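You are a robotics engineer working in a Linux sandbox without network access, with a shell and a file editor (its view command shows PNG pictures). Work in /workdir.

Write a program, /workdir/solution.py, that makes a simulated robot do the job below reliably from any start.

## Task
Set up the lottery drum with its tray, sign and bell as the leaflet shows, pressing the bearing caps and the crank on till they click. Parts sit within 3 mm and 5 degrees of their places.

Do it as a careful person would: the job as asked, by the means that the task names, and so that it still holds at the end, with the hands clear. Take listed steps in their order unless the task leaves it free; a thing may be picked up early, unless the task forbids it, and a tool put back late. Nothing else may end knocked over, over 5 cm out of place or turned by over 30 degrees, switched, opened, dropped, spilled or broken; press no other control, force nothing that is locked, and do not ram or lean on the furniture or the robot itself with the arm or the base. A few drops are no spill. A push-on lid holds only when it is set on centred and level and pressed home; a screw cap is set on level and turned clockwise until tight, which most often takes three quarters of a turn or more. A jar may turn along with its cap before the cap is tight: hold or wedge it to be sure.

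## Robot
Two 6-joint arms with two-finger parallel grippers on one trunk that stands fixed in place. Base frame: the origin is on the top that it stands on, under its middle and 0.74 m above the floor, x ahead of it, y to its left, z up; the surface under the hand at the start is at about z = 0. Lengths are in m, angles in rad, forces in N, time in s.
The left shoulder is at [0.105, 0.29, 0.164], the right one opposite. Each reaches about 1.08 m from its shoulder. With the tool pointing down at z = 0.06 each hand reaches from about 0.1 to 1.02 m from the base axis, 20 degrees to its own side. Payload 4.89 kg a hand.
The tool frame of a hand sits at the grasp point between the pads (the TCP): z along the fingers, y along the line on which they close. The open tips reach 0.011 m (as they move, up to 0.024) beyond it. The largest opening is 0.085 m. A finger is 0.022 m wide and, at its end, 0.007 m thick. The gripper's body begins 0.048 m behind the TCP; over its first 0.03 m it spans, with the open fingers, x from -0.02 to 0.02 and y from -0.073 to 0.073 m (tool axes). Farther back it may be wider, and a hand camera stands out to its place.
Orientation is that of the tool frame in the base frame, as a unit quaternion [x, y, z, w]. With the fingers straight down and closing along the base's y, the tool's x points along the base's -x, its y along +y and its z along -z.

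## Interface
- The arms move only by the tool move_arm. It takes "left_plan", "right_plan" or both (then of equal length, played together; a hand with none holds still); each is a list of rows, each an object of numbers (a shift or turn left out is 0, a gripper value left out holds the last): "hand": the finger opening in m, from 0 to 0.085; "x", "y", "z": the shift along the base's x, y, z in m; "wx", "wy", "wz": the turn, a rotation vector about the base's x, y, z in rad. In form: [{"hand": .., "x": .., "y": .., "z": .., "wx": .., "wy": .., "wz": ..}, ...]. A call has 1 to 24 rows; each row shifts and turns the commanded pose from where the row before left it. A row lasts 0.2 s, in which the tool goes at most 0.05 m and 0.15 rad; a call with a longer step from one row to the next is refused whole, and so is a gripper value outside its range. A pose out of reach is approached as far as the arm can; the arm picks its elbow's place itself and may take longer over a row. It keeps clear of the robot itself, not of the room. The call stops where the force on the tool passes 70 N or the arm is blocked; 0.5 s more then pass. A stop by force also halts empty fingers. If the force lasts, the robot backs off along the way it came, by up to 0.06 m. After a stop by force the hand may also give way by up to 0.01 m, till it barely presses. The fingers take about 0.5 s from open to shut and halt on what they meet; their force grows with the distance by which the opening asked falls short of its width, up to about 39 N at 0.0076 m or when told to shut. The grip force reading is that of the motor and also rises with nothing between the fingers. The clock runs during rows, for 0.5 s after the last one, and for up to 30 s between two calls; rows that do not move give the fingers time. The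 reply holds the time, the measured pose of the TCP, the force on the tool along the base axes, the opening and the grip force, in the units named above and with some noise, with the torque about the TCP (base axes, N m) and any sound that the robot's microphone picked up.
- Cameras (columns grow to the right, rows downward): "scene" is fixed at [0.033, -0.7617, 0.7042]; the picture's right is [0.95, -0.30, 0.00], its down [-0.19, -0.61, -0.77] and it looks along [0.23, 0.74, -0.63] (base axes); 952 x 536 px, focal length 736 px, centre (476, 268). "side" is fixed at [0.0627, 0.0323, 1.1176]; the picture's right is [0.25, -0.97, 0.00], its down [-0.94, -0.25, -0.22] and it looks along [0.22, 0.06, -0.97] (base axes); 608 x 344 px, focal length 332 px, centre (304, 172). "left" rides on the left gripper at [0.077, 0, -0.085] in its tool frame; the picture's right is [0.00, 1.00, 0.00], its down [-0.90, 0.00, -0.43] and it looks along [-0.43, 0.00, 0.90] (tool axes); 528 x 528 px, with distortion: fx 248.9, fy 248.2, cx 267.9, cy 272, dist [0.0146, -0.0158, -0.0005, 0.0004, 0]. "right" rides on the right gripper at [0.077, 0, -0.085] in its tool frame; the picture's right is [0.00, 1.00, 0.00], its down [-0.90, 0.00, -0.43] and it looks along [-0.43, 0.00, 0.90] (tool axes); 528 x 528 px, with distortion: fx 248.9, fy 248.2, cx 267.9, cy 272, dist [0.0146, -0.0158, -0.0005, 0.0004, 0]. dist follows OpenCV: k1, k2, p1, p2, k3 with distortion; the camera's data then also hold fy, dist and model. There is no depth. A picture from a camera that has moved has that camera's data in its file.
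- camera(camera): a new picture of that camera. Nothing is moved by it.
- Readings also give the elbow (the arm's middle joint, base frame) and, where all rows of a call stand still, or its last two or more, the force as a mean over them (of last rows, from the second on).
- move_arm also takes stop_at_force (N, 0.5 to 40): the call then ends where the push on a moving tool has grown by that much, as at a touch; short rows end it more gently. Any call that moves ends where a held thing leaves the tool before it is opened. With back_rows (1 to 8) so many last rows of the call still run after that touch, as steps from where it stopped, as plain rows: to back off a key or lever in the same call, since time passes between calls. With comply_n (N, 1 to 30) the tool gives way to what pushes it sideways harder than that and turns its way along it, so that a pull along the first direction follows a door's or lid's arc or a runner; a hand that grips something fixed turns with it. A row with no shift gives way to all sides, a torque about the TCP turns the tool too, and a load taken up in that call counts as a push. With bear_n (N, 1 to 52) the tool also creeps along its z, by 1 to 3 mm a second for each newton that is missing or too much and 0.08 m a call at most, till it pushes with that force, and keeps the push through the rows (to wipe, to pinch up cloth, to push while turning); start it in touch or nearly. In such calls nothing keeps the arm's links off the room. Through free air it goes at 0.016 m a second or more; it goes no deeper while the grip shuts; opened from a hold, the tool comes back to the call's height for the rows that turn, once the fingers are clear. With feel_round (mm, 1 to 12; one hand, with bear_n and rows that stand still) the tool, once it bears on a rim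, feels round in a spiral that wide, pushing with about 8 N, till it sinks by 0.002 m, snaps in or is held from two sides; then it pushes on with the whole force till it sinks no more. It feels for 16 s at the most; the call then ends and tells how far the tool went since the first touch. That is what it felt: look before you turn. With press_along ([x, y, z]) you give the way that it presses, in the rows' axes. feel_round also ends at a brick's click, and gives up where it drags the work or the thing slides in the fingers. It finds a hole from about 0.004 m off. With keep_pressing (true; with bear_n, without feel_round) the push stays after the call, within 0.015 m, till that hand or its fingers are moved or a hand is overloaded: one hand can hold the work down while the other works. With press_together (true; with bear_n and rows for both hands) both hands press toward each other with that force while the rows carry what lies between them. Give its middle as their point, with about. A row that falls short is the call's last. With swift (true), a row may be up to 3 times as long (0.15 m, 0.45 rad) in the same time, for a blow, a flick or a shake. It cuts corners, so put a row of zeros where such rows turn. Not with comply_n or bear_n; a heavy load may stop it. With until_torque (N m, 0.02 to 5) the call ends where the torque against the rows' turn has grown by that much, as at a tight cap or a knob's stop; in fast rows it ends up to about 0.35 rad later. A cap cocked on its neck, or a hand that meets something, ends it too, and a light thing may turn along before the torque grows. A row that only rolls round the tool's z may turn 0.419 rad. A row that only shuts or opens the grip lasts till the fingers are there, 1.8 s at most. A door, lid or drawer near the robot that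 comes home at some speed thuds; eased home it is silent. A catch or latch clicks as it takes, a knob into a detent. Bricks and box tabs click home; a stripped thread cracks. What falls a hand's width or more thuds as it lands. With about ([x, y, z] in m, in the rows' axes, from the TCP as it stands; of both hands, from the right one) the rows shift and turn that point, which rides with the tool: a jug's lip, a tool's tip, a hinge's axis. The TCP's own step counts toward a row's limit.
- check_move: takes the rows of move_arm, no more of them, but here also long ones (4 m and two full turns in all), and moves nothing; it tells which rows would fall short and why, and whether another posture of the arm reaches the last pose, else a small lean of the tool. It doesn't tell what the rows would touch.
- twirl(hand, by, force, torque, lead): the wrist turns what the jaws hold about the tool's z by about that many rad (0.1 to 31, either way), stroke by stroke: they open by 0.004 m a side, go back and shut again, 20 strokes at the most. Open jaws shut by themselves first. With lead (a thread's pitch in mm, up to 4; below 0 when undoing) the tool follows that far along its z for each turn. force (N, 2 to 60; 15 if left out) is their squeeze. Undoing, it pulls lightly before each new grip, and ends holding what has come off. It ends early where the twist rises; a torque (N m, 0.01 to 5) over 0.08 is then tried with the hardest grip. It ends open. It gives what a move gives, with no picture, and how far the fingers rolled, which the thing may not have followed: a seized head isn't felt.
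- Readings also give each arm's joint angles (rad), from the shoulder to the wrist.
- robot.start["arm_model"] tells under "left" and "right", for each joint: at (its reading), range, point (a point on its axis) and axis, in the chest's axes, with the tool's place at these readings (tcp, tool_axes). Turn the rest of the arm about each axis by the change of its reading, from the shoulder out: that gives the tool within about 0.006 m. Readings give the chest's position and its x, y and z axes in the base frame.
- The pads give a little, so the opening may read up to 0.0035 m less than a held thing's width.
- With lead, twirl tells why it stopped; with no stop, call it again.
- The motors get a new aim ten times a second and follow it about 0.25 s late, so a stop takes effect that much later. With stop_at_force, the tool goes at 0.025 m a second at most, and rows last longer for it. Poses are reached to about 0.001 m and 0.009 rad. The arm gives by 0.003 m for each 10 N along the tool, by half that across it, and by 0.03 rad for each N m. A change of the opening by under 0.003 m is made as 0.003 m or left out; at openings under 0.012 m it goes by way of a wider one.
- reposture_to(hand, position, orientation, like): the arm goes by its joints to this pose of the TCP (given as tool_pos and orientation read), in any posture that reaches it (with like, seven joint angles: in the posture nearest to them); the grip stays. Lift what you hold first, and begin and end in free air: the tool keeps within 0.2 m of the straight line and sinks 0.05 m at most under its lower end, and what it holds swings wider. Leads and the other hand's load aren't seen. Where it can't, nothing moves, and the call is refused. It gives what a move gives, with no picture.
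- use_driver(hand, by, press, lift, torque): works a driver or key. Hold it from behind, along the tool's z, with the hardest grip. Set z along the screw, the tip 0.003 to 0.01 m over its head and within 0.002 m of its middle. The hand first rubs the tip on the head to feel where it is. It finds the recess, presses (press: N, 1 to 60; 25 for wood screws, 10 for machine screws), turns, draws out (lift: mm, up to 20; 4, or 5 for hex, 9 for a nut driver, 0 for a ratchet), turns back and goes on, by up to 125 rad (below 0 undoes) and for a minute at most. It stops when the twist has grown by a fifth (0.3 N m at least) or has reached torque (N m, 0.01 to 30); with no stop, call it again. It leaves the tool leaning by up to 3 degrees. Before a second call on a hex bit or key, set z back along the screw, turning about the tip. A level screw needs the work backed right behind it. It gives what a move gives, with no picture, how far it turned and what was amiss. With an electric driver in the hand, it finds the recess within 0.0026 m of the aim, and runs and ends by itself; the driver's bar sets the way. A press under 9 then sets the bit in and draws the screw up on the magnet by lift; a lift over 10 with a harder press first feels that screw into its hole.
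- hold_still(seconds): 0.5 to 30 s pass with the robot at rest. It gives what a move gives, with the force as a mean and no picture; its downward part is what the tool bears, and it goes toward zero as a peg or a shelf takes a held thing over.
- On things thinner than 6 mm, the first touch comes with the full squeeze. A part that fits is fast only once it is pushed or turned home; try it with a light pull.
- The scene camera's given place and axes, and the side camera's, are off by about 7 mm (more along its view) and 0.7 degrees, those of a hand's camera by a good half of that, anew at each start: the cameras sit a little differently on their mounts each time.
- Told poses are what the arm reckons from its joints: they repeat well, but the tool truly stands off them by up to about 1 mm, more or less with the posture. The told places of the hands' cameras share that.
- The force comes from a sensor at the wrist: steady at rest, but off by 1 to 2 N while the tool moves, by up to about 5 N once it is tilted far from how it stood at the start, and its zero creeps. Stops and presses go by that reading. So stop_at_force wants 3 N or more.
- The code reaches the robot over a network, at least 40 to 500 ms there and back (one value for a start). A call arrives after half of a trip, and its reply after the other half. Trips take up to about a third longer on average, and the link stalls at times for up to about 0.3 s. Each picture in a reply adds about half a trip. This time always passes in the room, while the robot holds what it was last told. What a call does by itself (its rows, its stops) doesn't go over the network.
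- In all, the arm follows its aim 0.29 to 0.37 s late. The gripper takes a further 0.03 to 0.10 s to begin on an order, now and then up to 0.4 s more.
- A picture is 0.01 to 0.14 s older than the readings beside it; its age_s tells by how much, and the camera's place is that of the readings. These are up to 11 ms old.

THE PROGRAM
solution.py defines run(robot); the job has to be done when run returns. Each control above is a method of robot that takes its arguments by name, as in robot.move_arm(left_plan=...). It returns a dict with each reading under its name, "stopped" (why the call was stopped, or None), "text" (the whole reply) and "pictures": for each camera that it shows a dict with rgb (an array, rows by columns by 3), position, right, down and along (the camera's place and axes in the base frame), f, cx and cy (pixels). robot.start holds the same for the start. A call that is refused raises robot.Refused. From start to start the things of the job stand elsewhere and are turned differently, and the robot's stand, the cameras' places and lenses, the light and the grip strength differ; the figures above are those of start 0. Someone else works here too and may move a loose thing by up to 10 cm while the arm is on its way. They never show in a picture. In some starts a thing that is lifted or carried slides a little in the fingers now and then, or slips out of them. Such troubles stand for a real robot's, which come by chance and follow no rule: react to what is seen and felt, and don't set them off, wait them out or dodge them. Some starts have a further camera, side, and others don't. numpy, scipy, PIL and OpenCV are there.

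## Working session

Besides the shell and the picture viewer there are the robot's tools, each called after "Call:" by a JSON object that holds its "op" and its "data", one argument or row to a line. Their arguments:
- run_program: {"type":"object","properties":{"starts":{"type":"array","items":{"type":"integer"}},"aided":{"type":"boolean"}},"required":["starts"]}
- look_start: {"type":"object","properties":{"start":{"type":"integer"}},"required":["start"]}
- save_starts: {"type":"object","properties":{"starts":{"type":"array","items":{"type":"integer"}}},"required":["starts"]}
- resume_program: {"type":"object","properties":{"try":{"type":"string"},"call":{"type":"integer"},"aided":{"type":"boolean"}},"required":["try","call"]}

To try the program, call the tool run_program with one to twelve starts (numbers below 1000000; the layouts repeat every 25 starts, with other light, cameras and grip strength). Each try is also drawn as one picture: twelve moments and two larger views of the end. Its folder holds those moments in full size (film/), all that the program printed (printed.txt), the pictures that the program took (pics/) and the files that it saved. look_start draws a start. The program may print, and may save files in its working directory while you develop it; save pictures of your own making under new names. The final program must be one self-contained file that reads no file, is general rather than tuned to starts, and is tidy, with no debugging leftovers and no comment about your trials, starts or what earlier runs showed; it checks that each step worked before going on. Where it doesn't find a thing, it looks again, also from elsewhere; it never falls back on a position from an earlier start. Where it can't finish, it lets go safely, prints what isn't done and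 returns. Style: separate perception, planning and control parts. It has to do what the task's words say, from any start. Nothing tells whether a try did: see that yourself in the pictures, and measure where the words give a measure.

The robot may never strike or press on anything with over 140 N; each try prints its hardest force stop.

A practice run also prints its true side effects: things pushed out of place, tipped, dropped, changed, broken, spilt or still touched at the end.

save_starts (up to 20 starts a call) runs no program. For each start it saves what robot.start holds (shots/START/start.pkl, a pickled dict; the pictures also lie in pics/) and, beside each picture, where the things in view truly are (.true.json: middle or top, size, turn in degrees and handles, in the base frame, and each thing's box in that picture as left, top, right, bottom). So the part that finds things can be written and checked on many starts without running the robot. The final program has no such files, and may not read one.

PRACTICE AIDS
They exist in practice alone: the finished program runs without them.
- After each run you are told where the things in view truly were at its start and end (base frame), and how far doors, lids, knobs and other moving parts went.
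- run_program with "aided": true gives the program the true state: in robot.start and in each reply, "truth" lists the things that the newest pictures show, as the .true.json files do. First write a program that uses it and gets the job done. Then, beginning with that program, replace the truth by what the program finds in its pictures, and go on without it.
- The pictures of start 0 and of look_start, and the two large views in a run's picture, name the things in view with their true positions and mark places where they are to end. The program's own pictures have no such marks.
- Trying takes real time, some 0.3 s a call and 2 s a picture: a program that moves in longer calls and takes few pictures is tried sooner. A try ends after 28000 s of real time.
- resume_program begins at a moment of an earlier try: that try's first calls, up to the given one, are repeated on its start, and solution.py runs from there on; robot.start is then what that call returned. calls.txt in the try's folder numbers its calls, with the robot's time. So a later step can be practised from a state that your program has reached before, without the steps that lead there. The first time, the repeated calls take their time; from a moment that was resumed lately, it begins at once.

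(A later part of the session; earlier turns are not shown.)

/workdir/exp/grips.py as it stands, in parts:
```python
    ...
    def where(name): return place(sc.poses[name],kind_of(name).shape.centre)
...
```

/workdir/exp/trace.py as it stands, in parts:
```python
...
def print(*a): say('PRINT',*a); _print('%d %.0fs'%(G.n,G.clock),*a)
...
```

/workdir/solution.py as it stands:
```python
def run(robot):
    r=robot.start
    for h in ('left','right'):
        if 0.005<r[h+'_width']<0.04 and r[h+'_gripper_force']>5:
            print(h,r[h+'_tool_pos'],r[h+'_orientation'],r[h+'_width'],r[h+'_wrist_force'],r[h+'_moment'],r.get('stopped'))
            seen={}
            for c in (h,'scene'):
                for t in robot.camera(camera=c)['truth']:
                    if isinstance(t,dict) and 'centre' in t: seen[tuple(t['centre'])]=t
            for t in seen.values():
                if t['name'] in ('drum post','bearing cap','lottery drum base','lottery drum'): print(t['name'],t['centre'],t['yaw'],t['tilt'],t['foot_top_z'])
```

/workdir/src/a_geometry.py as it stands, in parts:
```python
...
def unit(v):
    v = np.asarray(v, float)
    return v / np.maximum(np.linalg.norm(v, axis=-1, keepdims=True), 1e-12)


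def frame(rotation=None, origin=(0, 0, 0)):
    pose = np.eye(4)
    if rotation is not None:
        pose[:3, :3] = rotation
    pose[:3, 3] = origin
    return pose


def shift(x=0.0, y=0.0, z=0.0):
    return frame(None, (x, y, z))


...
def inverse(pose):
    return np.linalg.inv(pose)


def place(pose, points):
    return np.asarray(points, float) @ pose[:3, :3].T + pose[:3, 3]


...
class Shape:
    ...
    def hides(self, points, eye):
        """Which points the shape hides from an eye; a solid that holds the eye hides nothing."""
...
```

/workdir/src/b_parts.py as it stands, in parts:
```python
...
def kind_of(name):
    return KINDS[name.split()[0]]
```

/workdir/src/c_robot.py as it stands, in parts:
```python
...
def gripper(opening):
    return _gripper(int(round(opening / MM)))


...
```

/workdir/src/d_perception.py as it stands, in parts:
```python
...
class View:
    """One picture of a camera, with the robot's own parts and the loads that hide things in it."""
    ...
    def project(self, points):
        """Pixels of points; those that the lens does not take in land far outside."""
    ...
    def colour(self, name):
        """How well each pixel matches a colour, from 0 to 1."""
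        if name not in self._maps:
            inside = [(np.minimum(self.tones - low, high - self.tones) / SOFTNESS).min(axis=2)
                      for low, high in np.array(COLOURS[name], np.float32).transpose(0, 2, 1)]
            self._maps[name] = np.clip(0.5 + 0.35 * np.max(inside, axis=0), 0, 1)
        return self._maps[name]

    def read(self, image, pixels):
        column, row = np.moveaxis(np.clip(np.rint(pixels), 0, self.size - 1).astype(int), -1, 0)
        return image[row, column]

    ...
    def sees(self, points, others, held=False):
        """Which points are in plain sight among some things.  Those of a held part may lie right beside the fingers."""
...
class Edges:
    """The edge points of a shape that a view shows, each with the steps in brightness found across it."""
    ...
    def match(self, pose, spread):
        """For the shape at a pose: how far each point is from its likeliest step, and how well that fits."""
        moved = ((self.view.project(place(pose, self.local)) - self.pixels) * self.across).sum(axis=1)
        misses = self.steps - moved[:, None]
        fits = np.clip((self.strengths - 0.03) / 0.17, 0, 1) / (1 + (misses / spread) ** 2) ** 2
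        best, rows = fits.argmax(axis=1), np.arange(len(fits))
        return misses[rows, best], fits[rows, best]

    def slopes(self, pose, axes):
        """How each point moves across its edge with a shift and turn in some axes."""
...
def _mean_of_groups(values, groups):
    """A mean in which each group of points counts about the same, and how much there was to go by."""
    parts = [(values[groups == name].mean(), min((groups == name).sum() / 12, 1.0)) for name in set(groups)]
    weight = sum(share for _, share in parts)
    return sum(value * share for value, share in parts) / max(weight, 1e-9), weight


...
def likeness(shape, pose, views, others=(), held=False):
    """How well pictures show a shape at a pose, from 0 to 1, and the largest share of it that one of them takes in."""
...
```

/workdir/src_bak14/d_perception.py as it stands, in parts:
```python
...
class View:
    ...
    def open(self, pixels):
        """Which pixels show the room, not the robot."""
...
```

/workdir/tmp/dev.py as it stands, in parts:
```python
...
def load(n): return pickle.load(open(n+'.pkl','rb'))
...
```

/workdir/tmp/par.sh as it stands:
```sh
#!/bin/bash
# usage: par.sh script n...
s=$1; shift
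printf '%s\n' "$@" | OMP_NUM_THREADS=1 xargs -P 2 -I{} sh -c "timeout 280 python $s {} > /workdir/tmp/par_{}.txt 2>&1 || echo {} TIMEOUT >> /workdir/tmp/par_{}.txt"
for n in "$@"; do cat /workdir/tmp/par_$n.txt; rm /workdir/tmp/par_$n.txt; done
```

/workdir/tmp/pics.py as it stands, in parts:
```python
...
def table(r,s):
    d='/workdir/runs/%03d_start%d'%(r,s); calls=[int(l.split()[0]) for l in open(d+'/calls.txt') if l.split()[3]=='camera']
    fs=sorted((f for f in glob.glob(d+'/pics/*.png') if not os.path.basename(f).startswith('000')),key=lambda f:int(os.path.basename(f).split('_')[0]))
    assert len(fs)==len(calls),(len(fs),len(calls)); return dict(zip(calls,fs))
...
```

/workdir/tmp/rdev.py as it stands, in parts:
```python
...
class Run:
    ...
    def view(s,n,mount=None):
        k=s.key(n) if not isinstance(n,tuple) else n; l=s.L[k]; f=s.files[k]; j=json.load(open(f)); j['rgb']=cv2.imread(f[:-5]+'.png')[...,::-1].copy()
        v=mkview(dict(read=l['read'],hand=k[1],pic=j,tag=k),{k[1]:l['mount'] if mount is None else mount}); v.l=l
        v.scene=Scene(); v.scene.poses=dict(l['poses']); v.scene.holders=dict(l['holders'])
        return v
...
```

```bash
cd /workdir && sed -n '215,352p' src/d_perception.py; cat > tmp/t102.py <<'E'
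exec(open('/workdir/tmp/rdev.py').read())
np.set_printoptions(precision=1,suppress=True,linewidth=200)
D=pickle.load(open('/workdir/tmp/held.pkl','rb')); RR=functools.lru_cache(4)(Run)
def extra():
    import sys; sys.path.insert(0,'/workdir/tmp'); from pics import table
    T=table(36,39); g=next(d[4] for d in D if d[3]=='post 1').copy(); g[:3,3]=(0,0,0.0985)
    for n in (54,57):
        f=T[n]; j=json.load(open(f[:-4]+'.json')); j['rgb']=cv2.imread(f)[...,::-1].copy()
        tool=frame(Rotation.from_matrix(np.c_[j['right'],j['down'],j['along']]).as_matrix(),j['position'])@inverse(CAMERA)
        v=View(j,tool,SAME,[(gripper(0.0122),tool)],(np.array([[9.,9,9]]),np.array([0.01]))); v.rgb=j['rgb']
        yield (36,39,n),'post 1',g,22.0,v
def cases(kind,every=3):
    if kind=='post': yield from extra()
    for i,(r,s,k,name,g,sl) in enumerate(D):
        if name.startswith(kind) and (sl>2.8 or i%every==0): yield (r,s,k[0]),name,g,sl,RR(r,s).view(k)
def evaluate(kind,f,every=3):
    E=[];t=time.time()
    for tag,name,g,sl,v in cases(kind,every):
        p=f(kind_of(name).shape,g,[v]); e=np.linalg.norm((p-g)[:3,3])*1e3; E.append(e-sl)
        if abs(e-sl)>2.9: print('  ',tag,name,'true %.1f got %.1f'%(sl,e))
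    print(kind,len(E),'rms %.2f'%np.sqrt(np.mean(np.square(E))),'bad',(np.abs(E)>2.9).sum(),'%.0fs'%(time.time()-t),flush=True)
if sys.argv[0].endswith('t102.py'):
    for k in sys.argv[1:]: evaluate(k,slid_in_hand)
E
sed -i '1a import sys,time' tmp/t102.py; tmp/par.sh tmp/t102.py post drum sign tray cap
```

```text
        for width in np.array([0.6, 0.45, 0.35, 0.3]) * reach:
            matrix, vector = prior.copy(), -prior @ state
            for edges in sets:
                misses, fits = edges.match(pose, width)
                slopes = edges.slopes(pose, axes)
                if calibrate:
                    slopes = np.c_[slopes, -edges.slopes(pose, edges.view.pose)]
                weights = fits * edges.weights * min(1.0, 60 / len(fits)) / (0.5 * width) ** 2
                matrix += slopes.T @ (slopes * weights[:, None])
                vector += slopes.T @ (misses * weights)
            step = np.linalg.solve(matrix, vector)
            state += step
            pose = axes @ twist(state[:6]) @ inverse(axes) @ start
            if calibrate:
                views[0].mount[:] = views[0].mount @ twist(step[6:])
    return pose


def _mean_of_groups(values, groups):
    """A mean in which each group of points counts about the same, and how much there was to go by."""
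    parts = [(values[groups == name].mean(), min((groups == name).sum() / 12, 1.0)) for name in set(groups)]
    weight = sum(share for _, share in parts)
    return sum(value * share for value, share in parts) / max(weight, 1e-9), weight


def _facing(patch, pose, view):
    return patch.normal @ unit(place(inverse(pose), view.eye) - patch.points.mean(axis=0))


def _print_match(shape, pose, view, others):
    """How well a view's colours go with those printed on a shape, from -1 to 1; None where it shows no print."""
    for patch in [patch for patch in PRINTS.get(shape, ()) if _facing(patch, pose, view) > 0.3]:
        points = place(pose, patch.points)
        seen = view.sees(points, others)
        if np.sum(patch.tones[seen] ** 2) > 0.4 * np.sum(patch.tones ** 2):
            found, wanted = view.read(view.tones, view.project(points[seen]))[:, :2], patch.tones[seen]
            return unit((found - found.mean(axis=0)).ravel()) @ unit((wanted - wanted.mean(axis=0)).ravel())
    return None


def likeness(shape, pose, views, others=(), held=False):
    """How well pictures show a shape at a pose, from 0 to 1, and the largest share of it that one of them takes in."""
    scores, weights, largest = [], [], 0.0
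    for view in views:
        eye = place(inverse(pose), view.eye)
        facing = (shape.skin_normals * unit(eye - shape.skin)).sum(axis=1) > 0.25
        facing &= np.isin(shape.skin_colours, list(COLOURS))
        facing[facing] = ~shape.hides(shape.skin[facing] + 0.1 * MM * shape.skin_normals[facing], eye)
        points, names = place(pose, shape.skin[facing]), shape.skin_colours[facing]
        pixels, seen = view.project(points), view.sees(points, others, held)
        edges = Edges(view, shape, pose, others, 2.5, held) if seen.sum() > 4 else None
        if edges is None or len(edges.local) < 5:
            continue
        matches = np.zeros(len(points))
        for name in set(names):
            matches[names == name] = view.read(view.colour(name), pixels[names == name])
        colour, _ = _mean_of_groups(matches[seen], names[seen])
        counted = edges.rim | (edges.groups == "")
        support, _ = _mean_of_groups(edges.match(pose, 2.0)[1][counted], edges.groups[counted])
        printed = np.interp(_print_match(shape, pose, view, others) or 1.0, (0.15, 0.45), (0.35, 1.0))
        scores.append(np.sqrt((0.1 + 0.9 * colour) * support ** 1.5) * printed)
        weights.append(seen.mean() ** 2 / np.linalg.norm(eye - shape.centre))
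        largest = max(largest, seen.mean())
    return (np.average(scores, weights=weights) if scores else 0.0), largest


def judged(shape, pose, views, others, spread, reaches=(4, 2.5)):
    """Fits a pose that is nearly right.  Gives its likeness and the fitted pose."""
    pose = fit(shape, pose, views, others, spread, reaches=reaches)
    return likeness(shape, pose, views, others)[0], pose


# A patch of the table: the pose of its middle, and how far it reaches along that pose's x and y.
Area = namedtuple("Area", "middle reach")


def grid_of(area, step):
    xs, ys = (np.arange(-reach, reach + step / 2, step) for reach in area.reach)
    return place(area.middle, xs[:, None, None] * X + ys[:, None] * Y)


def golden_spots(views, area):
    """The points of an area at which any of some views shows the bell's colour just over the table."""
    points, shown = grid_of(area, 0.012).reshape(-1, 3), False
    for view in views:
        pixels = view.project(points + 0.02 * Z)
        shown |= view.framed(pixels) & (view.read(cv2.erode(view.colour("gold"), np.ones((2, 2))), pixels) > 0.5)
    return points[shown]


def _colourful(shape, height, views, grid, step, others, count):
    """The points of a grid at which the pictures show most of a shape's colours."""
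    points, total, weight = grid.reshape(-1, 3) + height * Z, 0.0, 0.15
    for view in views:
        pixels = view.project(points)
        found = np.max([view.read(view.colour(name), pixels)
                        for name in set(shape.skin_colours) & set(COLOURS)], axis=0)
        seen = view.free(pixels)
        seen[seen & (found > 0.1)] = view.sees(points[seen & (found > 0.1)], others)
        total, weight = total + found * seen, weight + seen
    evidence, size = (total / weight).reshape(grid.shape[:2]), 0.45 * shape.radius / step
    evidence = cv2.GaussianBlur(evidence, (0, 0), size) - 0.7 * cv2.GaussianBlur(evidence, (0, 0), 3 * size)
    peaks = (evidence == cv2.dilate(evidence, np.ones((5, 5)))) & (evidence > 0.03)
    return grid[peaks][np.argsort(-evidence[peaks])[:count]]


def _contrasts(shape, pose, views, shifts):
    """For a pose under each of some shifts: how much more the shape's colours lie within its outline than around it."""
    total, weight = np.zeros(len(shifts)), 0.25
    for view in views:
        facing = (shape.skin_normals * unit(place(inverse(pose), view.eye) - shape.skin)).sum(axis=1) > 0.3
        facing = np.flatnonzero(facing & np.isin(shape.skin_colours, list(COLOURS)))
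        facing = facing[::max(1, len(facing) // 120)]
        picked, _, across, rim = _edges_in(view, shape, pose)
        rim = np.flatnonzero(rim & np.isin(shape.edge_colours[picked], list(COLOURS)))
        rim = rim[::max(1, len(rim) // 60)]
        distance = np.linalg.norm(place(pose, shape.centre) - view.eye)
        margin = np.clip(0.12 * shape.radius * view.focal[0] / distance, 2.5, 9)
        means = []
        for points, out, names in ((shape.skin[facing], 0.0, shape.skin_colours[facing]),
                                   (shape.edge_points[picked[rim]], margin * across[rim],
                                    shape.edge_colours[picked[rim]])):
            spots, found, counted = view.project(place(pose, points) + shifts[:, None]) + out, 0.0, 1e-6
            seen = view.free(spots)
            for name in set(names):
                own = names == name
                share = 1 / np.sqrt(own.sum())
                found = found + share * (view.read(view.colour(name), spots[:, own]) * seen[:, own]).sum(axis=1)
                counted = counted + share * seen[:, own].sum(axis=1)
            means.append((found / counted, seen.mean(axis=1) if len(names) else 0.0))
        total += (means[0][0] - 0.8 * means[1][0]) * means[0][1] ** 2
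        weight += means[0][1] ** 2
    return total / weight


def best_views(views, shape, point, count):
    """The views that take in most of a shape at a point, from nearest."""
    around = point + 0.6 * shape.radius * np.vstack([np.zeros(3), X, -X, Y, -Y])
   (36, 39, 54) post 1 true 22.0 got 0.0
   (36, 39, 57) post 1 true 22.0 got 5.0
   (20, 59, 94) post 1 true -0.6 got 3.5
   (22, 100, 83) post 2 true 24.5 got 21.5
   (22, 104, 57) post 1 true 23.9 got 0.0
   (24, 156, 82) post 2 true -0.5 got 4.0
post 103 rms 3.74 bad 6 24s
   (23, 133, 230) drum true 30.9 got 15.5
   (23, 133, 232) drum true 30.2 got 7.0
drum 51 rms 3.94 bad 2 18s
   (23, 132, 768) sign true 6.9 got 3.5
   (23, 132, 771) sign true 6.8 got 3.0
   (23, 135, 845) sign true 3.4 got 0.0
   (31, 21, 672) sign true 4.7 got 0.0
   (31, 21, 675) sign true 10.6 got 4.5
sign 54 rms 1.42 bad 5 12s
tray 40 rms 0.48 bad 0 13s
   (30, 14, 529) cap 2 true 7.7 got 12.5
cap 102 rms 1.00 bad 1 18s
```

```bash
cd /workdir && cat > tmp/t103.py <<'E'
exec(open('/workdir/tmp/t102.py').read())
slides=np.arange(-3,33,0.5)*MM
def curves(shape,gripped,view):
    down=unit(-view.tool[2,:3]*(1,0,1)); out=np.zeros((len(slides),4))
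    for i,slide in enumerate(slides):
        pose=view.tool@shift(*slide*down)@gripped; edges=Edges(view,shape,pose,(),4.0,held=True)
        if len(edges.local)>2:
            ppm=edges.slopes(pose,view.tool)[:,:3]@down*MM; m=edges.match(pose,2.5)[1]
            for j,w in enumerate((0.2,1.0)):
                weights=np.minimum(ppm**2,1.0)*np.where(edges.rim,1.0,w); out[i,j]=m@weights/(weights.sum()+2)
        out[i,2]=likeness(shape,pose,[view],held=True)[0]
        eye=place(inverse(pose),view.eye); facing=(shape.skin_normals*unit(eye-shape.skin)).sum(axis=1)>0.25; facing&=np.isin(shape.skin_colours,list(COLOURS))
        facing[facing]=~shape.hides(shape.skin[facing]+0.1*MM*shape.skin_normals[facing],eye); points,names=place(pose,shape.skin[facing]),shape.skin_colours[facing]
        pixels,seen=view.project(points),view.sees(points,(),True); ma=np.zeros(len(points))
        for name in set(names): ma[names==name]=view.read(view.colour(name),pixels[names==name])
        out[i,3]=_mean_of_groups(ma[seen],names[seen])[0]
    return out
k=sys.argv[1]
pickle.dump([(tag,sl,curves(kind_of(name).shape,g,v)) for tag,name,g,sl,v in cases(k,1 if k=='post' else 2)],open('/workdir/tmp/curves_%s.pkl'%k,'wb'))
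E
tmp/par.sh tmp/t103.py post drum sign tray cap crank bell
cat > tmp/t104.py <<'E'
import pickle,numpy as np
S=np.arange(-3,33,0.5)
F={'old':lambda c:c[:,0]*(S<22),'wide':lambda c:c[:,0],'inner':lambda c:c[:,1],'xlike':lambda c:c[:,0]*c[:,2],'xlike2':lambda c:c[:,0]*c[:,2]**2,'+like':lambda c:c[:,0]+c[:,2],'+2like':lambda c:c[:,0]+2*c[:,2],'+4like':lambda c:c[:,0]+4*c[:,2],'+col':lambda c:c[:,0]+c[:,3],'+3col':lambda c:c[:,0]+3*c[:,3],'in+like':lambda c:c[:,1]+c[:,2],'both+2like':lambda c:c[:,0]+c[:,1]+2*c[:,2],'like':lambda c:c[:,2]}
for n,f in F.items():
    o=[]
    for k in 'post drum sign tray cap crank bell'.split():
        E=np.array([(lambda s:s*(s>2.4))(S[f(c).argmax()])-sl for _,sl,c in pickle.load(open('/workdir/tmp/curves_%s.pkl'%k,'rb'))]); o.append('%s %d/%d/%d'%(k,(abs(E)>8).sum(),(abs(E)>2.9).sum(),len(E)))
    print('%-11s'%n,*o)
E
python tmp/t104.py
```

```text
old         post 3/9/246 drum 2/2/64 sign 0/7/70 tray 0/0/61 cap 0/1/152 crank 0/2/56 bell 1/3/49
wide        post 1/7/246 drum 0/0/64 sign 1/7/70 tray 0/0/61 cap 0/1/152 crank 0/2/56 bell 1/3/49
inner       post 4/7/246 drum 0/0/64 sign 1/7/70 tray 0/0/61 cap 1/3/152 crank 0/1/56 bell 1/4/49
xlike       post 2/8/246 drum 0/0/64 sign 1/7/70 tray 0/0/61 cap 0/2/152 crank 0/2/56 bell 1/3/49
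xlike2      post 3/9/246 drum 0/0/64 sign 2/8/70 tray 0/0/61 cap 0/2/152 crank 0/2/56 bell 1/3/49
+like       post 2/8/246 drum 0/0/64 sign 2/9/70 tray 0/0/61 cap 0/2/152 crank 0/1/56 bell 1/3/49
+2like      post 4/10/246 drum 0/0/64 sign 2/8/70 tray 0/0/61 cap 0/2/152 crank 0/2/56 bell 1/3/49
+4like      post 5/14/246 drum 0/0/64 sign 3/8/70 tray 0/0/61 cap 0/3/152 crank 0/2/56 bell 1/3/49
+col        post 8/16/246 drum 0/0/64 sign 2/7/70 tray 0/0/61 cap 0/3/152 crank 0/1/56 bell 1/3/49
+3col       post 80/86/246 drum 0/0/64 sign 10/13/70 tray 0/0/61 cap 5/12/152 crank 0/1/56 bell 1/3/49
in+like     post 3/3/246 drum 0/0/64 sign 3/8/70 tray 0/0/61 cap 0/3/152 crank 0/2/56 bell 1/3/49
both+2like  post 3/3/246 drum 0/0/64 sign 2/7/70 tray 0/0/61 cap 0/3/152 crank 0/1/56 bell 1/3/49
like        post 13/57/246 drum 0/0/64 sign 10/19/70 tray 0/0/61 cap 0/6/152 crank 1/2/56 bell 2/3/49
```

```bash
cd /workdir && python - <<'E'
import pickle,numpy as np
np.set_printoptions(precision=2,suppress=True,linewidth=250)
S=np.arange(-3,33,0.5)
for k in 'post sign cap crank bell'.split():
    for tag,sl,c in pickle.load(open('/workdir/tmp/curves_%s.pkl'%k,'rb')):
        s=S[c[:,0].argmax()]; s*=s>2.4
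        if abs(s-sl)>2.9: print(k,tag,'true %.1f got %.1f'%(sl,s),'score %.2f at0 %.2f attrue %.2f'%(c[:,0].max(),c[abs(S)<2,0].max(),c[abs(S-sl)<2,0].max()))
for top in (27,30,33):
  for pr in (0,0.002,0.004,0.008):
    o=[]
    for k in 'post drum sign tray cap crank bell'.split():
        E=np.array([(lambda s:s*(s>2.4))(S[(c[:,0]*(S<top)-pr*abs(S)).argmax()])-sl for _,sl,c in pickle.load(open('/workdir/tmp/curves_%s.pkl'%k,'rb'))]); o.append('%s %d/%d'%(k,(abs(E)>8).sum(),(abs(E)>2.9).sum()))
    print(top,pr,*o)
E
```

```text
post (20, 59, 94) true -0.6 got 3.5 score 0.56 at0 0.56 attrue 0.56
post (22, 106, 85) true -0.0 got 3.0 score 0.62 at0 0.53 attrue 0.53
post (22, 108, 55) true 18.8 got 22.0 score 0.49 at0 0.47 attrue 0.43
post (22, 109, 83) true 0.0 got 4.0 score 0.59 at0 0.56 attrue 0.56
post (24, 156, 82) true -0.5 got 4.0 score 0.49 at0 0.47 attrue 0.47
post (30, 14, 86) true 0.3 got 3.5 score 0.54 at0 0.53 attrue 0.53
post (30, 15, 100) true 2.4 got 26.5 score 0.44 at0 0.29 attrue 0.43
sign (23, 126, 782) true 1.1 got 5.5 score 0.52 at0 0.22 attrue 0.22
sign (23, 132, 768) true 6.9 got 3.5 score 0.38 at0 0.37 attrue 0.32
sign (23, 132, 771) true 6.8 got 3.0 score 0.37 at0 0.25 attrue 0.31
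sign (23, 133, 621) true -4.2 got -0.0 score 0.36 at0 0.31 attrue 0.36
sign (23, 135, 845) true 3.4 got 26.0 score 0.59 at0 0.59 attrue 0.36
sign (31, 21, 672) true 4.7 got 0.0 score 0.49 at0 0.49 attrue 0.49
sign (31, 21, 675) true 10.6 got 4.5 score 0.44 at0 0.08 attrue 0.24
cap (30, 14, 529) true 7.7 got 12.5 score 0.55 at0 0.43 attrue 0.37
crank (24, 152, 375) true 1.5 got 6.0 score 0.64 at0 0.34 attrue 0.43
crank (24, 153, 333) true -0.7 got 4.0 score 0.53 at0 0.52 attrue 0.51
bell (24, 152, 513) true -4.4 got -0.0 score 0.40 at0 0.19 attrue 0.40
bell (24, 157, 513) true -4.9 got -0.0 score 0.44 at0 0.30 attrue 0.44Traceback (most recent call last):
  File "<stdin>", line 7, in <module>
    return umr_maximum(a, axis, None, out, keepdims, initial, where)
ValueError: zero-size array to reduction operation maximum which has no identity
```

```bash
cd /workdir && ls && wc -l src/*.py && md5sum solution.py solution_v2.py && cp solution_v2.py solution.py && md5sum solution.py && ls runs | tail -20
```

```text
build.py
exp
pics
runs
shots
solution.py
solution_v1.py
solution_v2.py
src
src_bak1
src_bak10
src_bak11
src_bak12
src_bak13
src_bak14
src_bak2
src_bak3
src_bak4
src_bak5
src_bak6
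src_bak7
src_bak8
src_bak9
start0
tmp
   229 src/a_geometry.py
   178 src/b_parts.py
   107 src/c_robot.py
   656 src/d_perception.py
   559 src/e_planning.py
   309 src/f_control.py
   296 src/g_lookout.py
   260 src/h_fitter.py
   244 src/i_job.py
  2838 total
fef7ff6102311e3cb365ee036c74d1d5  solution.py
ab1a77aaa2198ee70dc728b8886ed667  solution_v2.py
ab1a77aaa2198ee70dc728b8886ed667  solution.py
035_start162
036_start121
036_start24
036_start37
036_start38
036_start39
036_start40
036_start41
036_start42
036_start43
036_start44
036_start45
036_start47
037_start24
037_start40
037_start44
038_start24
039_start44
040_start40
041_start39
```

```bash
cd /workdir && cat src/h_fitter.py
```

```text
HARDEST_PRESS = 52.0


def _ring(radius, count):
    return [radius * np.array([np.cos(angle), np.sin(angle)]) for angle in np.arange(count) * 2 * np.pi / count]


# Where a part is tried, aside from where its seat is seen: on the base's top, and across the axle.
PECKS = [offset for radius, count in ((1.0, 6), (1.9, 11), (2.9, 12))
         for offset in _ring(0, 1) + _ring(radius * MM, count)]
CRANK_PECKS = np.array([(0, 0), (0, 2.5), (2.5, 0), (0, -2.5), (-2.5, 0),
                        (0, 5), (2.5, 2.5), (-2.5, 2.5), (0, 7.5)]) * MM


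def in_pads(tool, pose, grasp):
    """A part's pose in the tool's frame once the pads have centred and squared it."""
    error = inverse(pose @ grasp.tool) @ tool
    slide = np.r_[error[:3, 3], Rotation.from_matrix(error[:3, :3]).as_rotvec()] * (1, 0, 1, 0, 1, 0)
    return inverse(grasp.tool @ twist(slide))


class Fitter:
    """The skills of the job: to pick, to set down, to seat, to press and to turn.  Each checks its outcome."""

    def __init__(self, lookout):
        self.lookout, self.pilot, self.arms, self.scene = lookout, lookout.pilot, lookout.arms, lookout.scene

    def _approach(self, hand, goal, opening=None):
        """Brings a hand down to a pose after a look from above.  Gives that view and one from the pose."""
        self.pilot.go_over(hand, goal, opening)
        views = [self.pilot.view(hand)]
        sunk = self._track(hand, views)
        self.lookout.review(views[0])
        self.pilot.come_down(hand, shift(z=sunk) @ goal)
        views.append(self.pilot.view(hand))
        self._track(hand, views)
        return views

    def _track(self, hand, views):
        """Follows up where a held part is in the fingers.  Tells how much lower it hangs than it did."""
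        load = self.pilot.loads[hand]
        if load is None:
            return 0.0
        if self.arms.opening(hand) < 0.4 * load.grasp.width:
            raise Trouble("the hand lost its hold")
        pose = slid_in_hand(load.shape, load.gripped, views)
        self.pilot.loads[hand] = load._replace(pose=pose)
        views[-1].loads = self.pilot.carried()
        return (self.arms.pose(hand) @ (load.pose - pose))[2, 3]

    def _leave(self, hand, opening):
        self.arms.set_fingers(hand, opening)
        self.arms.straight(hand, backed_off(self.arms.aim[hand], STAND_OFF), 0.01)

    def pick(self, name, carry):
        arms, scene, hand, grasp = self.arms, self.scene, carry.hand, carry.grasp
        shape = kind_of(name).shape
        views = self._approach(hand, backed_off(scene.poses[name] @ grasp.tool, STAND_OFF), carry.opening)
        self.lookout.measure(name, views[1:])
        tool = scene.poses[name] @ grasp.tool
        try:
            if arms.feel(hand, backed_off(tool, 0.75 * STAND_OFF), 6, 0.005) or arms.feel(hand, tool, 6, 0.005):
                raise Trouble("the fingers met something on the way to it")
            arms.settle(hand, tool)
            held = in_pads(arms.pose(hand), scene.poses[name], grasp)
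            if between_pads(shape, scene.poses[name], self.pilot.view(hand)) < 0.3:
                raise Trouble("it is not between the fingers")
            # Empty fingers reach farther as they shut, so they first go only a little past the part's width.
            arms.set_fingers(hand, (grasp.width - 8 * MM) * (grasp.width > 0.014))
            if abs(arms.opening(hand) - grasp.width) > 4.5 * MM:
                raise Trouble("the fingers did not shut on it")
            arms.set_fingers(hand, 0)
        except Trouble:
            scene.doubtful.add(name)
            self._leave(hand, carry.opening)
            raise
        self.pilot.loads[hand] = Load(shape, held, held, name, grasp, carry.target)
        scene.remove(name)
        if arms.feel(hand, shift(z=LIFT) @ arms.aim[hand], 15, 0.005):
            raise Trouble("it did not lift freely")

    def note_drops(self):
        """Gives up the loads that are no longer between the fingers."""
        for hand, load in self.pilot.loads.items():
            if load:
                with contextlib.suppress(Trouble):
                    self.arms.rest(hand)
                if self.arms.opening(hand) < 0.4 * load.grasp.width:
                    print(f"The {load.name} slipped out of the {hand} hand.")
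                    self.pilot.loads[hand] = None
                    self.scene.add(load.name, shift(*self.arms.pose(hand)[:2, 3]) @ kind_of(load.name).rests[0])
                    self.scene.doubtful.add(load.name)

    def _let_go(self, hand, pose, holder=None):
        load = self.pilot.loads[hand]
        self.pilot.loads[hand] = None
        self.scene.add(load.name, pose, holder)
        self._leave(hand, release_opening(load.grasp))

    def set_down(self, hand, stop):
        """Sets the held part down on the table."""
        arms, loads = self.arms, self.pilot.loads
        self._approach(hand, shift(z=0.025) @ stop @ inverse(loads[hand].pose))
        tool = stop @ inverse(loads[hand].pose)
        if not arms.feel(hand, shift(z=0.012) @ tool, 4) and not arms.feel(hand, shift(z=-0.012) @ tool, 4, 1.5 * MM):
            raise Trouble("it did not come to rest on the table")
        self.scene.doubtful.add(loads[hand].name)
        self._let_go(hand, stop)

    def shove(self, name, shove):
        """Slides a part along with the shut fingertips, which lie on it or push it from behind."""
        arms, scene, hand = self.arms, self.scene, shove.hand
        self._approach(hand, shift(z=0.03) @ shove.tool, 0.0)
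        if (barred := arms.short_of(hand, between(shove.tool, shift(*shove.way) @ shove.tool))) is not None:
            self.pilot.shun(hand, barred)
            raise Trouble(f"the {hand} hand has no room to slide it")
        scene.doubtful |= {name} | scene.touching(name)
        touched = arms.feel(hand, shift(z=0 if shove.pushing else -4 * MM) @ shove.tool, 4, 1.5 * MM)
        if touched:
            arms.play({hand: [shift(z=-MM) @ arms.aim[hand]] * 2})
        if touched or shove.pushing:
            arms.feel(hand, shift(*shove.way - touched * MM * Z) @ arms.aim[hand], 15 if touched else 5, 0.005)
            scene.move(name, shift(*(arms.pose(hand) - shove.tool)[:2, 3]) @ scene.poses[name])
        arms.nudge({hand: 0.05 * Z}, 5)

    def _tool_for(self, hand, relative, out=0.0):
        """The tool's pose with the held part at a pose on the base, or so far out of it."""
        load = self.pilot.loads[hand]
        return self.scene.poses["base"] @ shift(*out * STEPS[load.name].side) @ relative @ inverse(load.pose)

    def _short_of(self, hand, relative):
        """How far the held part has yet to slide to a pose on the base."""
        load = self.pilot.loads[hand]
        now = inverse(self.scene.poses["base"]) @ self.arms.pose(hand) @ load.pose
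        return (now - relative)[:3, 3] @ STEPS[load.name].side

    def _line_up(self, hand, relative, out):
        """Takes the held part straight out so far from a pose on the base, and then exactly before that pose."""
        arms, load, tool = self.arms, self.pilot.loads[hand], self._tool_for(hand, relative, out)
        way = (out - self._short_of(hand, relative)) * self.scene.poses["base"][:3, :3] @ STEPS[load.name].side
        arms.play({hand: rows_to(arms.aim[hand], shift(*way) @ arms.aim[hand], 0.005) + [tool] * 2})
        arms.settle(hand, tool, load.pose[:3, 3])

    def _peck(self, hand, relative, out):
        """Lowers the held part toward a pose on the base from so far over it.  Tells how far over it it lands."""
        self._line_up(hand, relative, out)
        landed = self.arms.feel(hand, shift(z=-out - 0.01) @ self.arms.aim[hand], 6, 1.2 * MM)
        return self._short_of(hand, relative) if landed else -np.inf

    def _slide_in(self, hand, relative):
        """Lowers the held part into its seat.  Where it lands on the rim, it is lifted and tried a little aside."""
        entry, landings = STEPS[self.pilot.loads[hand].name].entry, []
        self.arms.feel(hand, self._tool_for(hand, relative, entry + 3 * MM), 5, 0.005)
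        out = self._short_of(hand, relative) + 1.5 * MM
        for offset in PECKS:
            landings.append(self._peck(hand, shift(*offset) @ relative, out))
            if not -7 * MM < landings[-1] < entry + 0.015:
                break
            if landings[-1] < np.clip(max(landings) - 0.75 * entry, min(0.3 * entry, 3 * MM), 0.012):
                return
            out = min(landings) + entry + 2 * MM
        self._line_up(hand, relative, out + 0.012)
        self.scene.doubtful.add("base")
        raise Misfit("it did not go into its seat")

    def seat(self, hand, target):
        """Lowers the held part into its place on the base and lets go."""
        name, relative = self.pilot.loads[hand].name, inverse(self.scene.poses["base"]) @ target
        hover = self._tool_for(hand, relative, 0.11 if name == "drum" else STEPS[name].entry + 0.025)
        self.lookout.measure("base", self._approach(hand, hover))
        self._slide_in(hand, relative)
        self._let_go(hand, self.scene.poses["base"] @ relative, "base")

    def press_cap(self, name):
        """Presses a seated cap down with the shut fingertips, harder and harder, until it clicks."""
        arms, clicks, lift = self.arms, self.arms.clicks, 0.025
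        poses, costs = cap_presses(self.scene.seat(name), np.sign(STEPS[name].seat[0, 3]))
        hand, over = self.pilot.go_to_best(HANDS, [shift(z=lift) @ pose for pose in poses], costs, 0.0, 2 * MM)
        touched = arms.feel(hand, shift(z=-lift - 6 * MM) @ over, 5, 2 * MM)
        seated = touched and arms.pose(hand)[2, 3] < over[2, 3] - lift + 4 * MM
        for force in np.linspace(16, HARDEST_PRESS, 5) if seated else []:
            if arms.clicks == clicks:
                arms.bear(hand, -Z, force)
        arms.nudge({hand: 0.05 * Z}, 5)
        if arms.clicks == clicks:
            self.scene.doubtful.add(name)
            raise Trouble("it did not click" if seated else "it does not sit on its post")

    def _push_on(self, hand, relative, stand):
        """Pushes the held crank along the axle against the other hand, the harder the farther on it is.

        Tells whether it went home; if not, it is drawn off again.
        """
        arms, helper, clicks, entry = self.arms, OTHER[hand], self.arms.clicks, STEPS["crank"].entry
        side, zeros = self.scene.poses["base"][:3, 0], {each: arms.force(each) for each in HANDS}

        def left():
            return self._short_of(hand, relative) + (stand - arms.pose(helper))[:3, 3] @ side

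        for _ in range(45):
            push = (arms.force(hand) - zeros[hand]) @ side
            allowed = np.interp(left(), (4 * MM, 11 * MM), (HARDEST_PRESS, 10))
            if arms.clicks > clicks or push > allowed or left() < -7 * MM:
                break
            arms.creep(hand, -1.3 * MM * side, zeros[hand], stand)
        home = arms.clicks > clicks or (push > HARDEST_PRESS and left() < 2 * MM)
        arms.unload(zeros)
        for _ in range(0 if home else 16):
            if left() < entry + 2 * MM:
                arms.creep(hand, 2 * MM * side, zeros[hand], stand)
        return home

    def press_crank(self, hand, target, backing):
        """Presses the held crank onto the axle until it clicks, while the other hand backs the axle's far end."""
        arms, scene, helper, entry = self.arms, self.scene, OTHER[hand], STEPS["crank"].entry
        relative, behind = inverse(scene.poses["base"]) @ target, inverse(scene.poses["base"]) @ backing
        views = self._approach(helper, scene.poses["base"] @ shift(-BACKING_GAP) @ behind, 0.0)
        views += self._approach(hand, self._tool_for(hand, relative, entry + 0.008))
        self.lookout.measure("base", views)
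        stand = scene.poses["base"] @ behind
        try:
            if arms.feel(helper, stand, 4, 2 * MM):
                if gap(stand, arms.pose(helper))[0] > 3 * MM:
                    raise Trouble("the hand behind the axle met something")
                stand = arms.pose(helper)
            for offset in CRANK_PECKS:
                arms.settle(helper, stand)
                self._line_up(hand, shift(0, *offset) @ relative, entry + 4 * MM)
                if self._push_on(hand, relative, stand):
                    break
            else:
                self._line_up(hand, relative, entry + 0.008)
                raise Misfit("it did not click")
        finally:
            arms.nudge({helper: -BACKING_GAP * scene.poses["base"][:3, 0]}, 2)
        self._let_go(hand, scene.poses["base"] @ relative, "drum")

    def turn_drum(self, goal, span, tolerance):
        """Turns the mounted drum by its faces to an angle, from within a span of where it was."""
        arms, scene, opening = self.arms, self.scene, DRUM_GRIP.width * MM + RELEASE_GAP
        for _ in range(8):
            missing = wrap(goal - self.lookout.drum_roll(span))
            if abs(missing) < tolerance:
                return
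            stroke = plan_stroke(self.pilot.spaces(*scene.group("drum")), scene.seat("drum"), missing)
            if stroke is None:
                return
            hand, span = stroke.hand, 45 * DEG if "crank" in scene.group("drum") else 20 * DEG
            self.pilot.make_way(hand, *stroke.poses[::8])
            self._approach(hand, backed_off(stroke.poses[0], STAND_OFF), opening)
            try:
                if not arms.feel(hand, stroke.poses[0], 5, 0.005):
                    arms.settle(hand, stroke.poses[0])
                    arms.set_fingers(hand, 0)
                    start = arms.pose(hand)
                    arms.play({hand: stroke.poses[1:]}, stop_at_force=20)
                    scene.move("drum", arms.pose(hand) @ inverse(start) @ scene.poses["drum"])
            finally:
                self._leave(hand, opening)
```

```bash
cd /workdir && sed -n 520,656p src/d_perception.py
```

```text
    middle = shift(0.6, 0.05)
    shifts, guesses = grid_of(Area(np.eye(4), (0.14, 0.36)), 8 * MM).reshape(-1, 3), []
    for angle in np.arange(-20, 21, 4) * DEG:
        contrasts = _contrasts(LEAFLET, middle @ turn(angle * Z), views, shifts)
        guesses.append((contrasts.max(), shift(*shifts[contrasts.argmax()]) @ middle @ turn(angle * Z)))
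    return (_refined(LEAFLET, guesses, views, (), 1) or [(0.0, None)])[0]


def walls_around(leaflet, views):
    """The planes of the wall behind the leaflet and of the one at the table's left edge, where a dark gap shows it."""
    along, out = np.arange(-0.55, 0.05, 0.015), np.arange(0.45, 0.9, 0.003)
    best, left = 0.1, leaflet @ shift(y=0.52)
    for angle in np.arange(-2, 2.1, 0.5) * DEG:
        axes = leaflet @ turn(angle * Z)
        points = place(axes, along[:, None, None] * X + out[:, None] * Y)
        total, count = 0.0, 0.0
        for view in views:
            pixels = view.project(points)
            level, seen = view.read(view.tones[..., 2], pixels), view.free(pixels)
            seen = seen[:, :-4] & seen[:, 4:]
            total = total + (np.clip(level[:, :-4] - level[:, 4:], -0.1, 0.4) * seen).sum(axis=0)
            count = count + seen.sum(axis=0)
        steps = total / np.maximum(count, len(along) / 2)
        if steps.max() > best:
            best, left = steps.max(), axes @ shift(y=out[steps.argmax() + 2])
    return [-inverse(leaflet @ shift(x=0.09))[0], -inverse(left)[1]]


def search_roll(shape, pose, views, others, span):
    """Turns a shape about its own x axis, by at most a span, to where the pictures show it best."""
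    spread = np.array([0.7 * MM, 0.5 * MM, 0.3 * MM, 8 * DEG, 0.2 * DEG, 0.3 * DEG])
    found = []
    for angle in np.linspace(-span, span, 1 + 2 * int(span / (9 * DEG))):
        rolled = fit(shape, pose @ turn(angle * X), views, others, spread, axes=pose)
        found.append((likeness(shape, rolled, views, others)[0], rolled))
    return max(found, key=first)


def hatch_contrasts(pose, views):
    """For each face of the drum's rim: how much yellower than its borders its middle is seen to be."""
    contrasts = np.zeros(len(DRUM_FACES))
    for (index, face), view in itertools.product(enumerate(pose @ DRUM_FACES), views):
        patches = [view.project(place(face, points)) for points in (HATCH, BESIDE_HATCH, BESIDE_HATCH * (-1, 1, 1))]
        if unit(place(inverse(face), view.eye) - HATCH.mean(axis=0))[2] > 0.3 and view.free(np.vstack(patches)).all():
            middle, *borders = (np.median(view.read(view.tones[..., 1], pixels)) for pixels in patches)
            contrasts[index] = max(contrasts[index], middle - max(borders))
    return contrasts


def between_pads(shape, pose, view):
    """How well a view shows a shape at about a pose between the fingers of its own hand."""
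    return likeness(shape, fit(shape, pose, [view], spread=IN_PADS, axes=view.tool, held=True), [view], held=True)[0]


def slid_in_hand(shape, gripped, views):
    """A held shape's pose in the tool's frame, given where it was gripped and that it may since have slid down."""
    down, slides = unit(-views[-1].tool[2, :3] * (1, 0, 1)), np.arange(-3, 22, 0.5) * MM
    scores = np.zeros(len(slides))
    for view, (index, slide) in itertools.product(views, enumerate(slides)):
        pose = view.tool @ shift(*slide * down) @ gripped
        edges = Edges(view, shape, pose, (), 4.0, held=True)
        if len(edges.local) > 2:
            pixels_per_mm = edges.slopes(pose, view.tool)[:, :3] @ down * MM
            weights = np.minimum(pixels_per_mm ** 2, 1.0) * np.where(edges.rim, 1.0, 0.2)
            scores[index] += edges.match(pose, 2.5)[1] @ weights / (weights.sum() + 2)
    slide = slides[scores.argmax()]
    return shift(*slide * down) @ gripped if slide > 2.4 * MM else gripped


class Scene:
    """Where the things stand.  A part that sits on another moves with it."""

    def __init__(self):
        self.poses, self.holders, self.walls = {}, {}, []
        self.doubtful = set()

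    def add(self, name, pose, holder=None):
        self.poses[name], self.holders[name] = pose, holder

    def remove(self, name):
        del self.poses[name], self.holders[name]

    def group(self, name):
        return [name] + [part for other, holder in self.holders.items() if holder == name for part in self.group(other)]

    def move(self, name, pose):
        change = pose @ inverse(self.poses[name])
        for other in self.group(name):
            self.poses[other] = change @ self.poses[other]

    def whole(self, name):
        """The shape of a thing together with all that sits on it."""
        group, into = self.group(name), inverse(self.poses[name])
        parts = [(kind_of(part).shape, into @ self.poses[part]) for part in group]
        return joined(*parts) if group[1:] else kind_of(name).shape

    def floor(self, points):
        """The height of what lies under some points: the table, the base or the rack."""
        height = 0 * points[..., 0]
        for name in {"base", "rack"} & set(self.poses):
            size = KINDS[name].shape.solids[0].corners.max(axis=0)
            height[np.all(np.abs(place(inverse(self.poses[name]), points)[..., :2]) < size[:2], axis=-1)] = size[2]
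        return height

    def bodies(self, *left_out):
        return [(kind_of(name).shape, pose) for name, pose in self.poses.items() if name not in left_out]

    def touching(self, name):
        """The loose things, each with all that sits on it, against which a part lies."""
        points = place(self.poses[name], kind_of(name).shape.probes)
        return {other for other, holder in self.holders.items() if holder is None and other not in (name, "leaflet")
                and room_among(points, [(self.whole(other), self.poses[other])]).min() < 5 * MM}

    def seat(self, name):
        return self.poses["base"] @ STEPS[name].seat

    def sits(self, name, pose):
        """Whether a part at a pose is down in its seat."""
        relative, axis = inverse(self.seat(name)) @ pose, 0 if name in ("drum", "crank") else 2
        return np.linalg.norm(relative[:3, 3]) < 3.5 * MM and relative[axis, axis] > np.cos(4.2 * DEG)

    def niches(self, name):
        """The free places in the rack and on the base into which a part may have fallen."""
        alike = [other for other in STEPS if kind_of(other) is kind_of(name)]
        poses = [self.seat(other) for other in alike]
        poses += [self.poses["rack"] @ RACK_PLACES[other] for other in alike if other in RACK_PLACES]
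        return [pose for pose in poses
                if all(gap(pose, self.poses[other])[0] > 0.01 for other in set(alike) & set(self.poses) - {name})]

    def centre(self, name):
        """Puts a part that has been seen in its seat exactly there; drum and crank keep their turn about the axle."""
        self.move(name, self.seat(name) @ turn((name in ("drum", "crank")) * self.roll_of(name) * X))

    def roll_of(self, name):
        """How far the drum or the crank is turned about the axle from where the leaflet shows it."""
        relative = inverse(self.seat(name)) @ self.poses[name]
        return np.arctan2(relative[2, 1], relative[1, 1])
```

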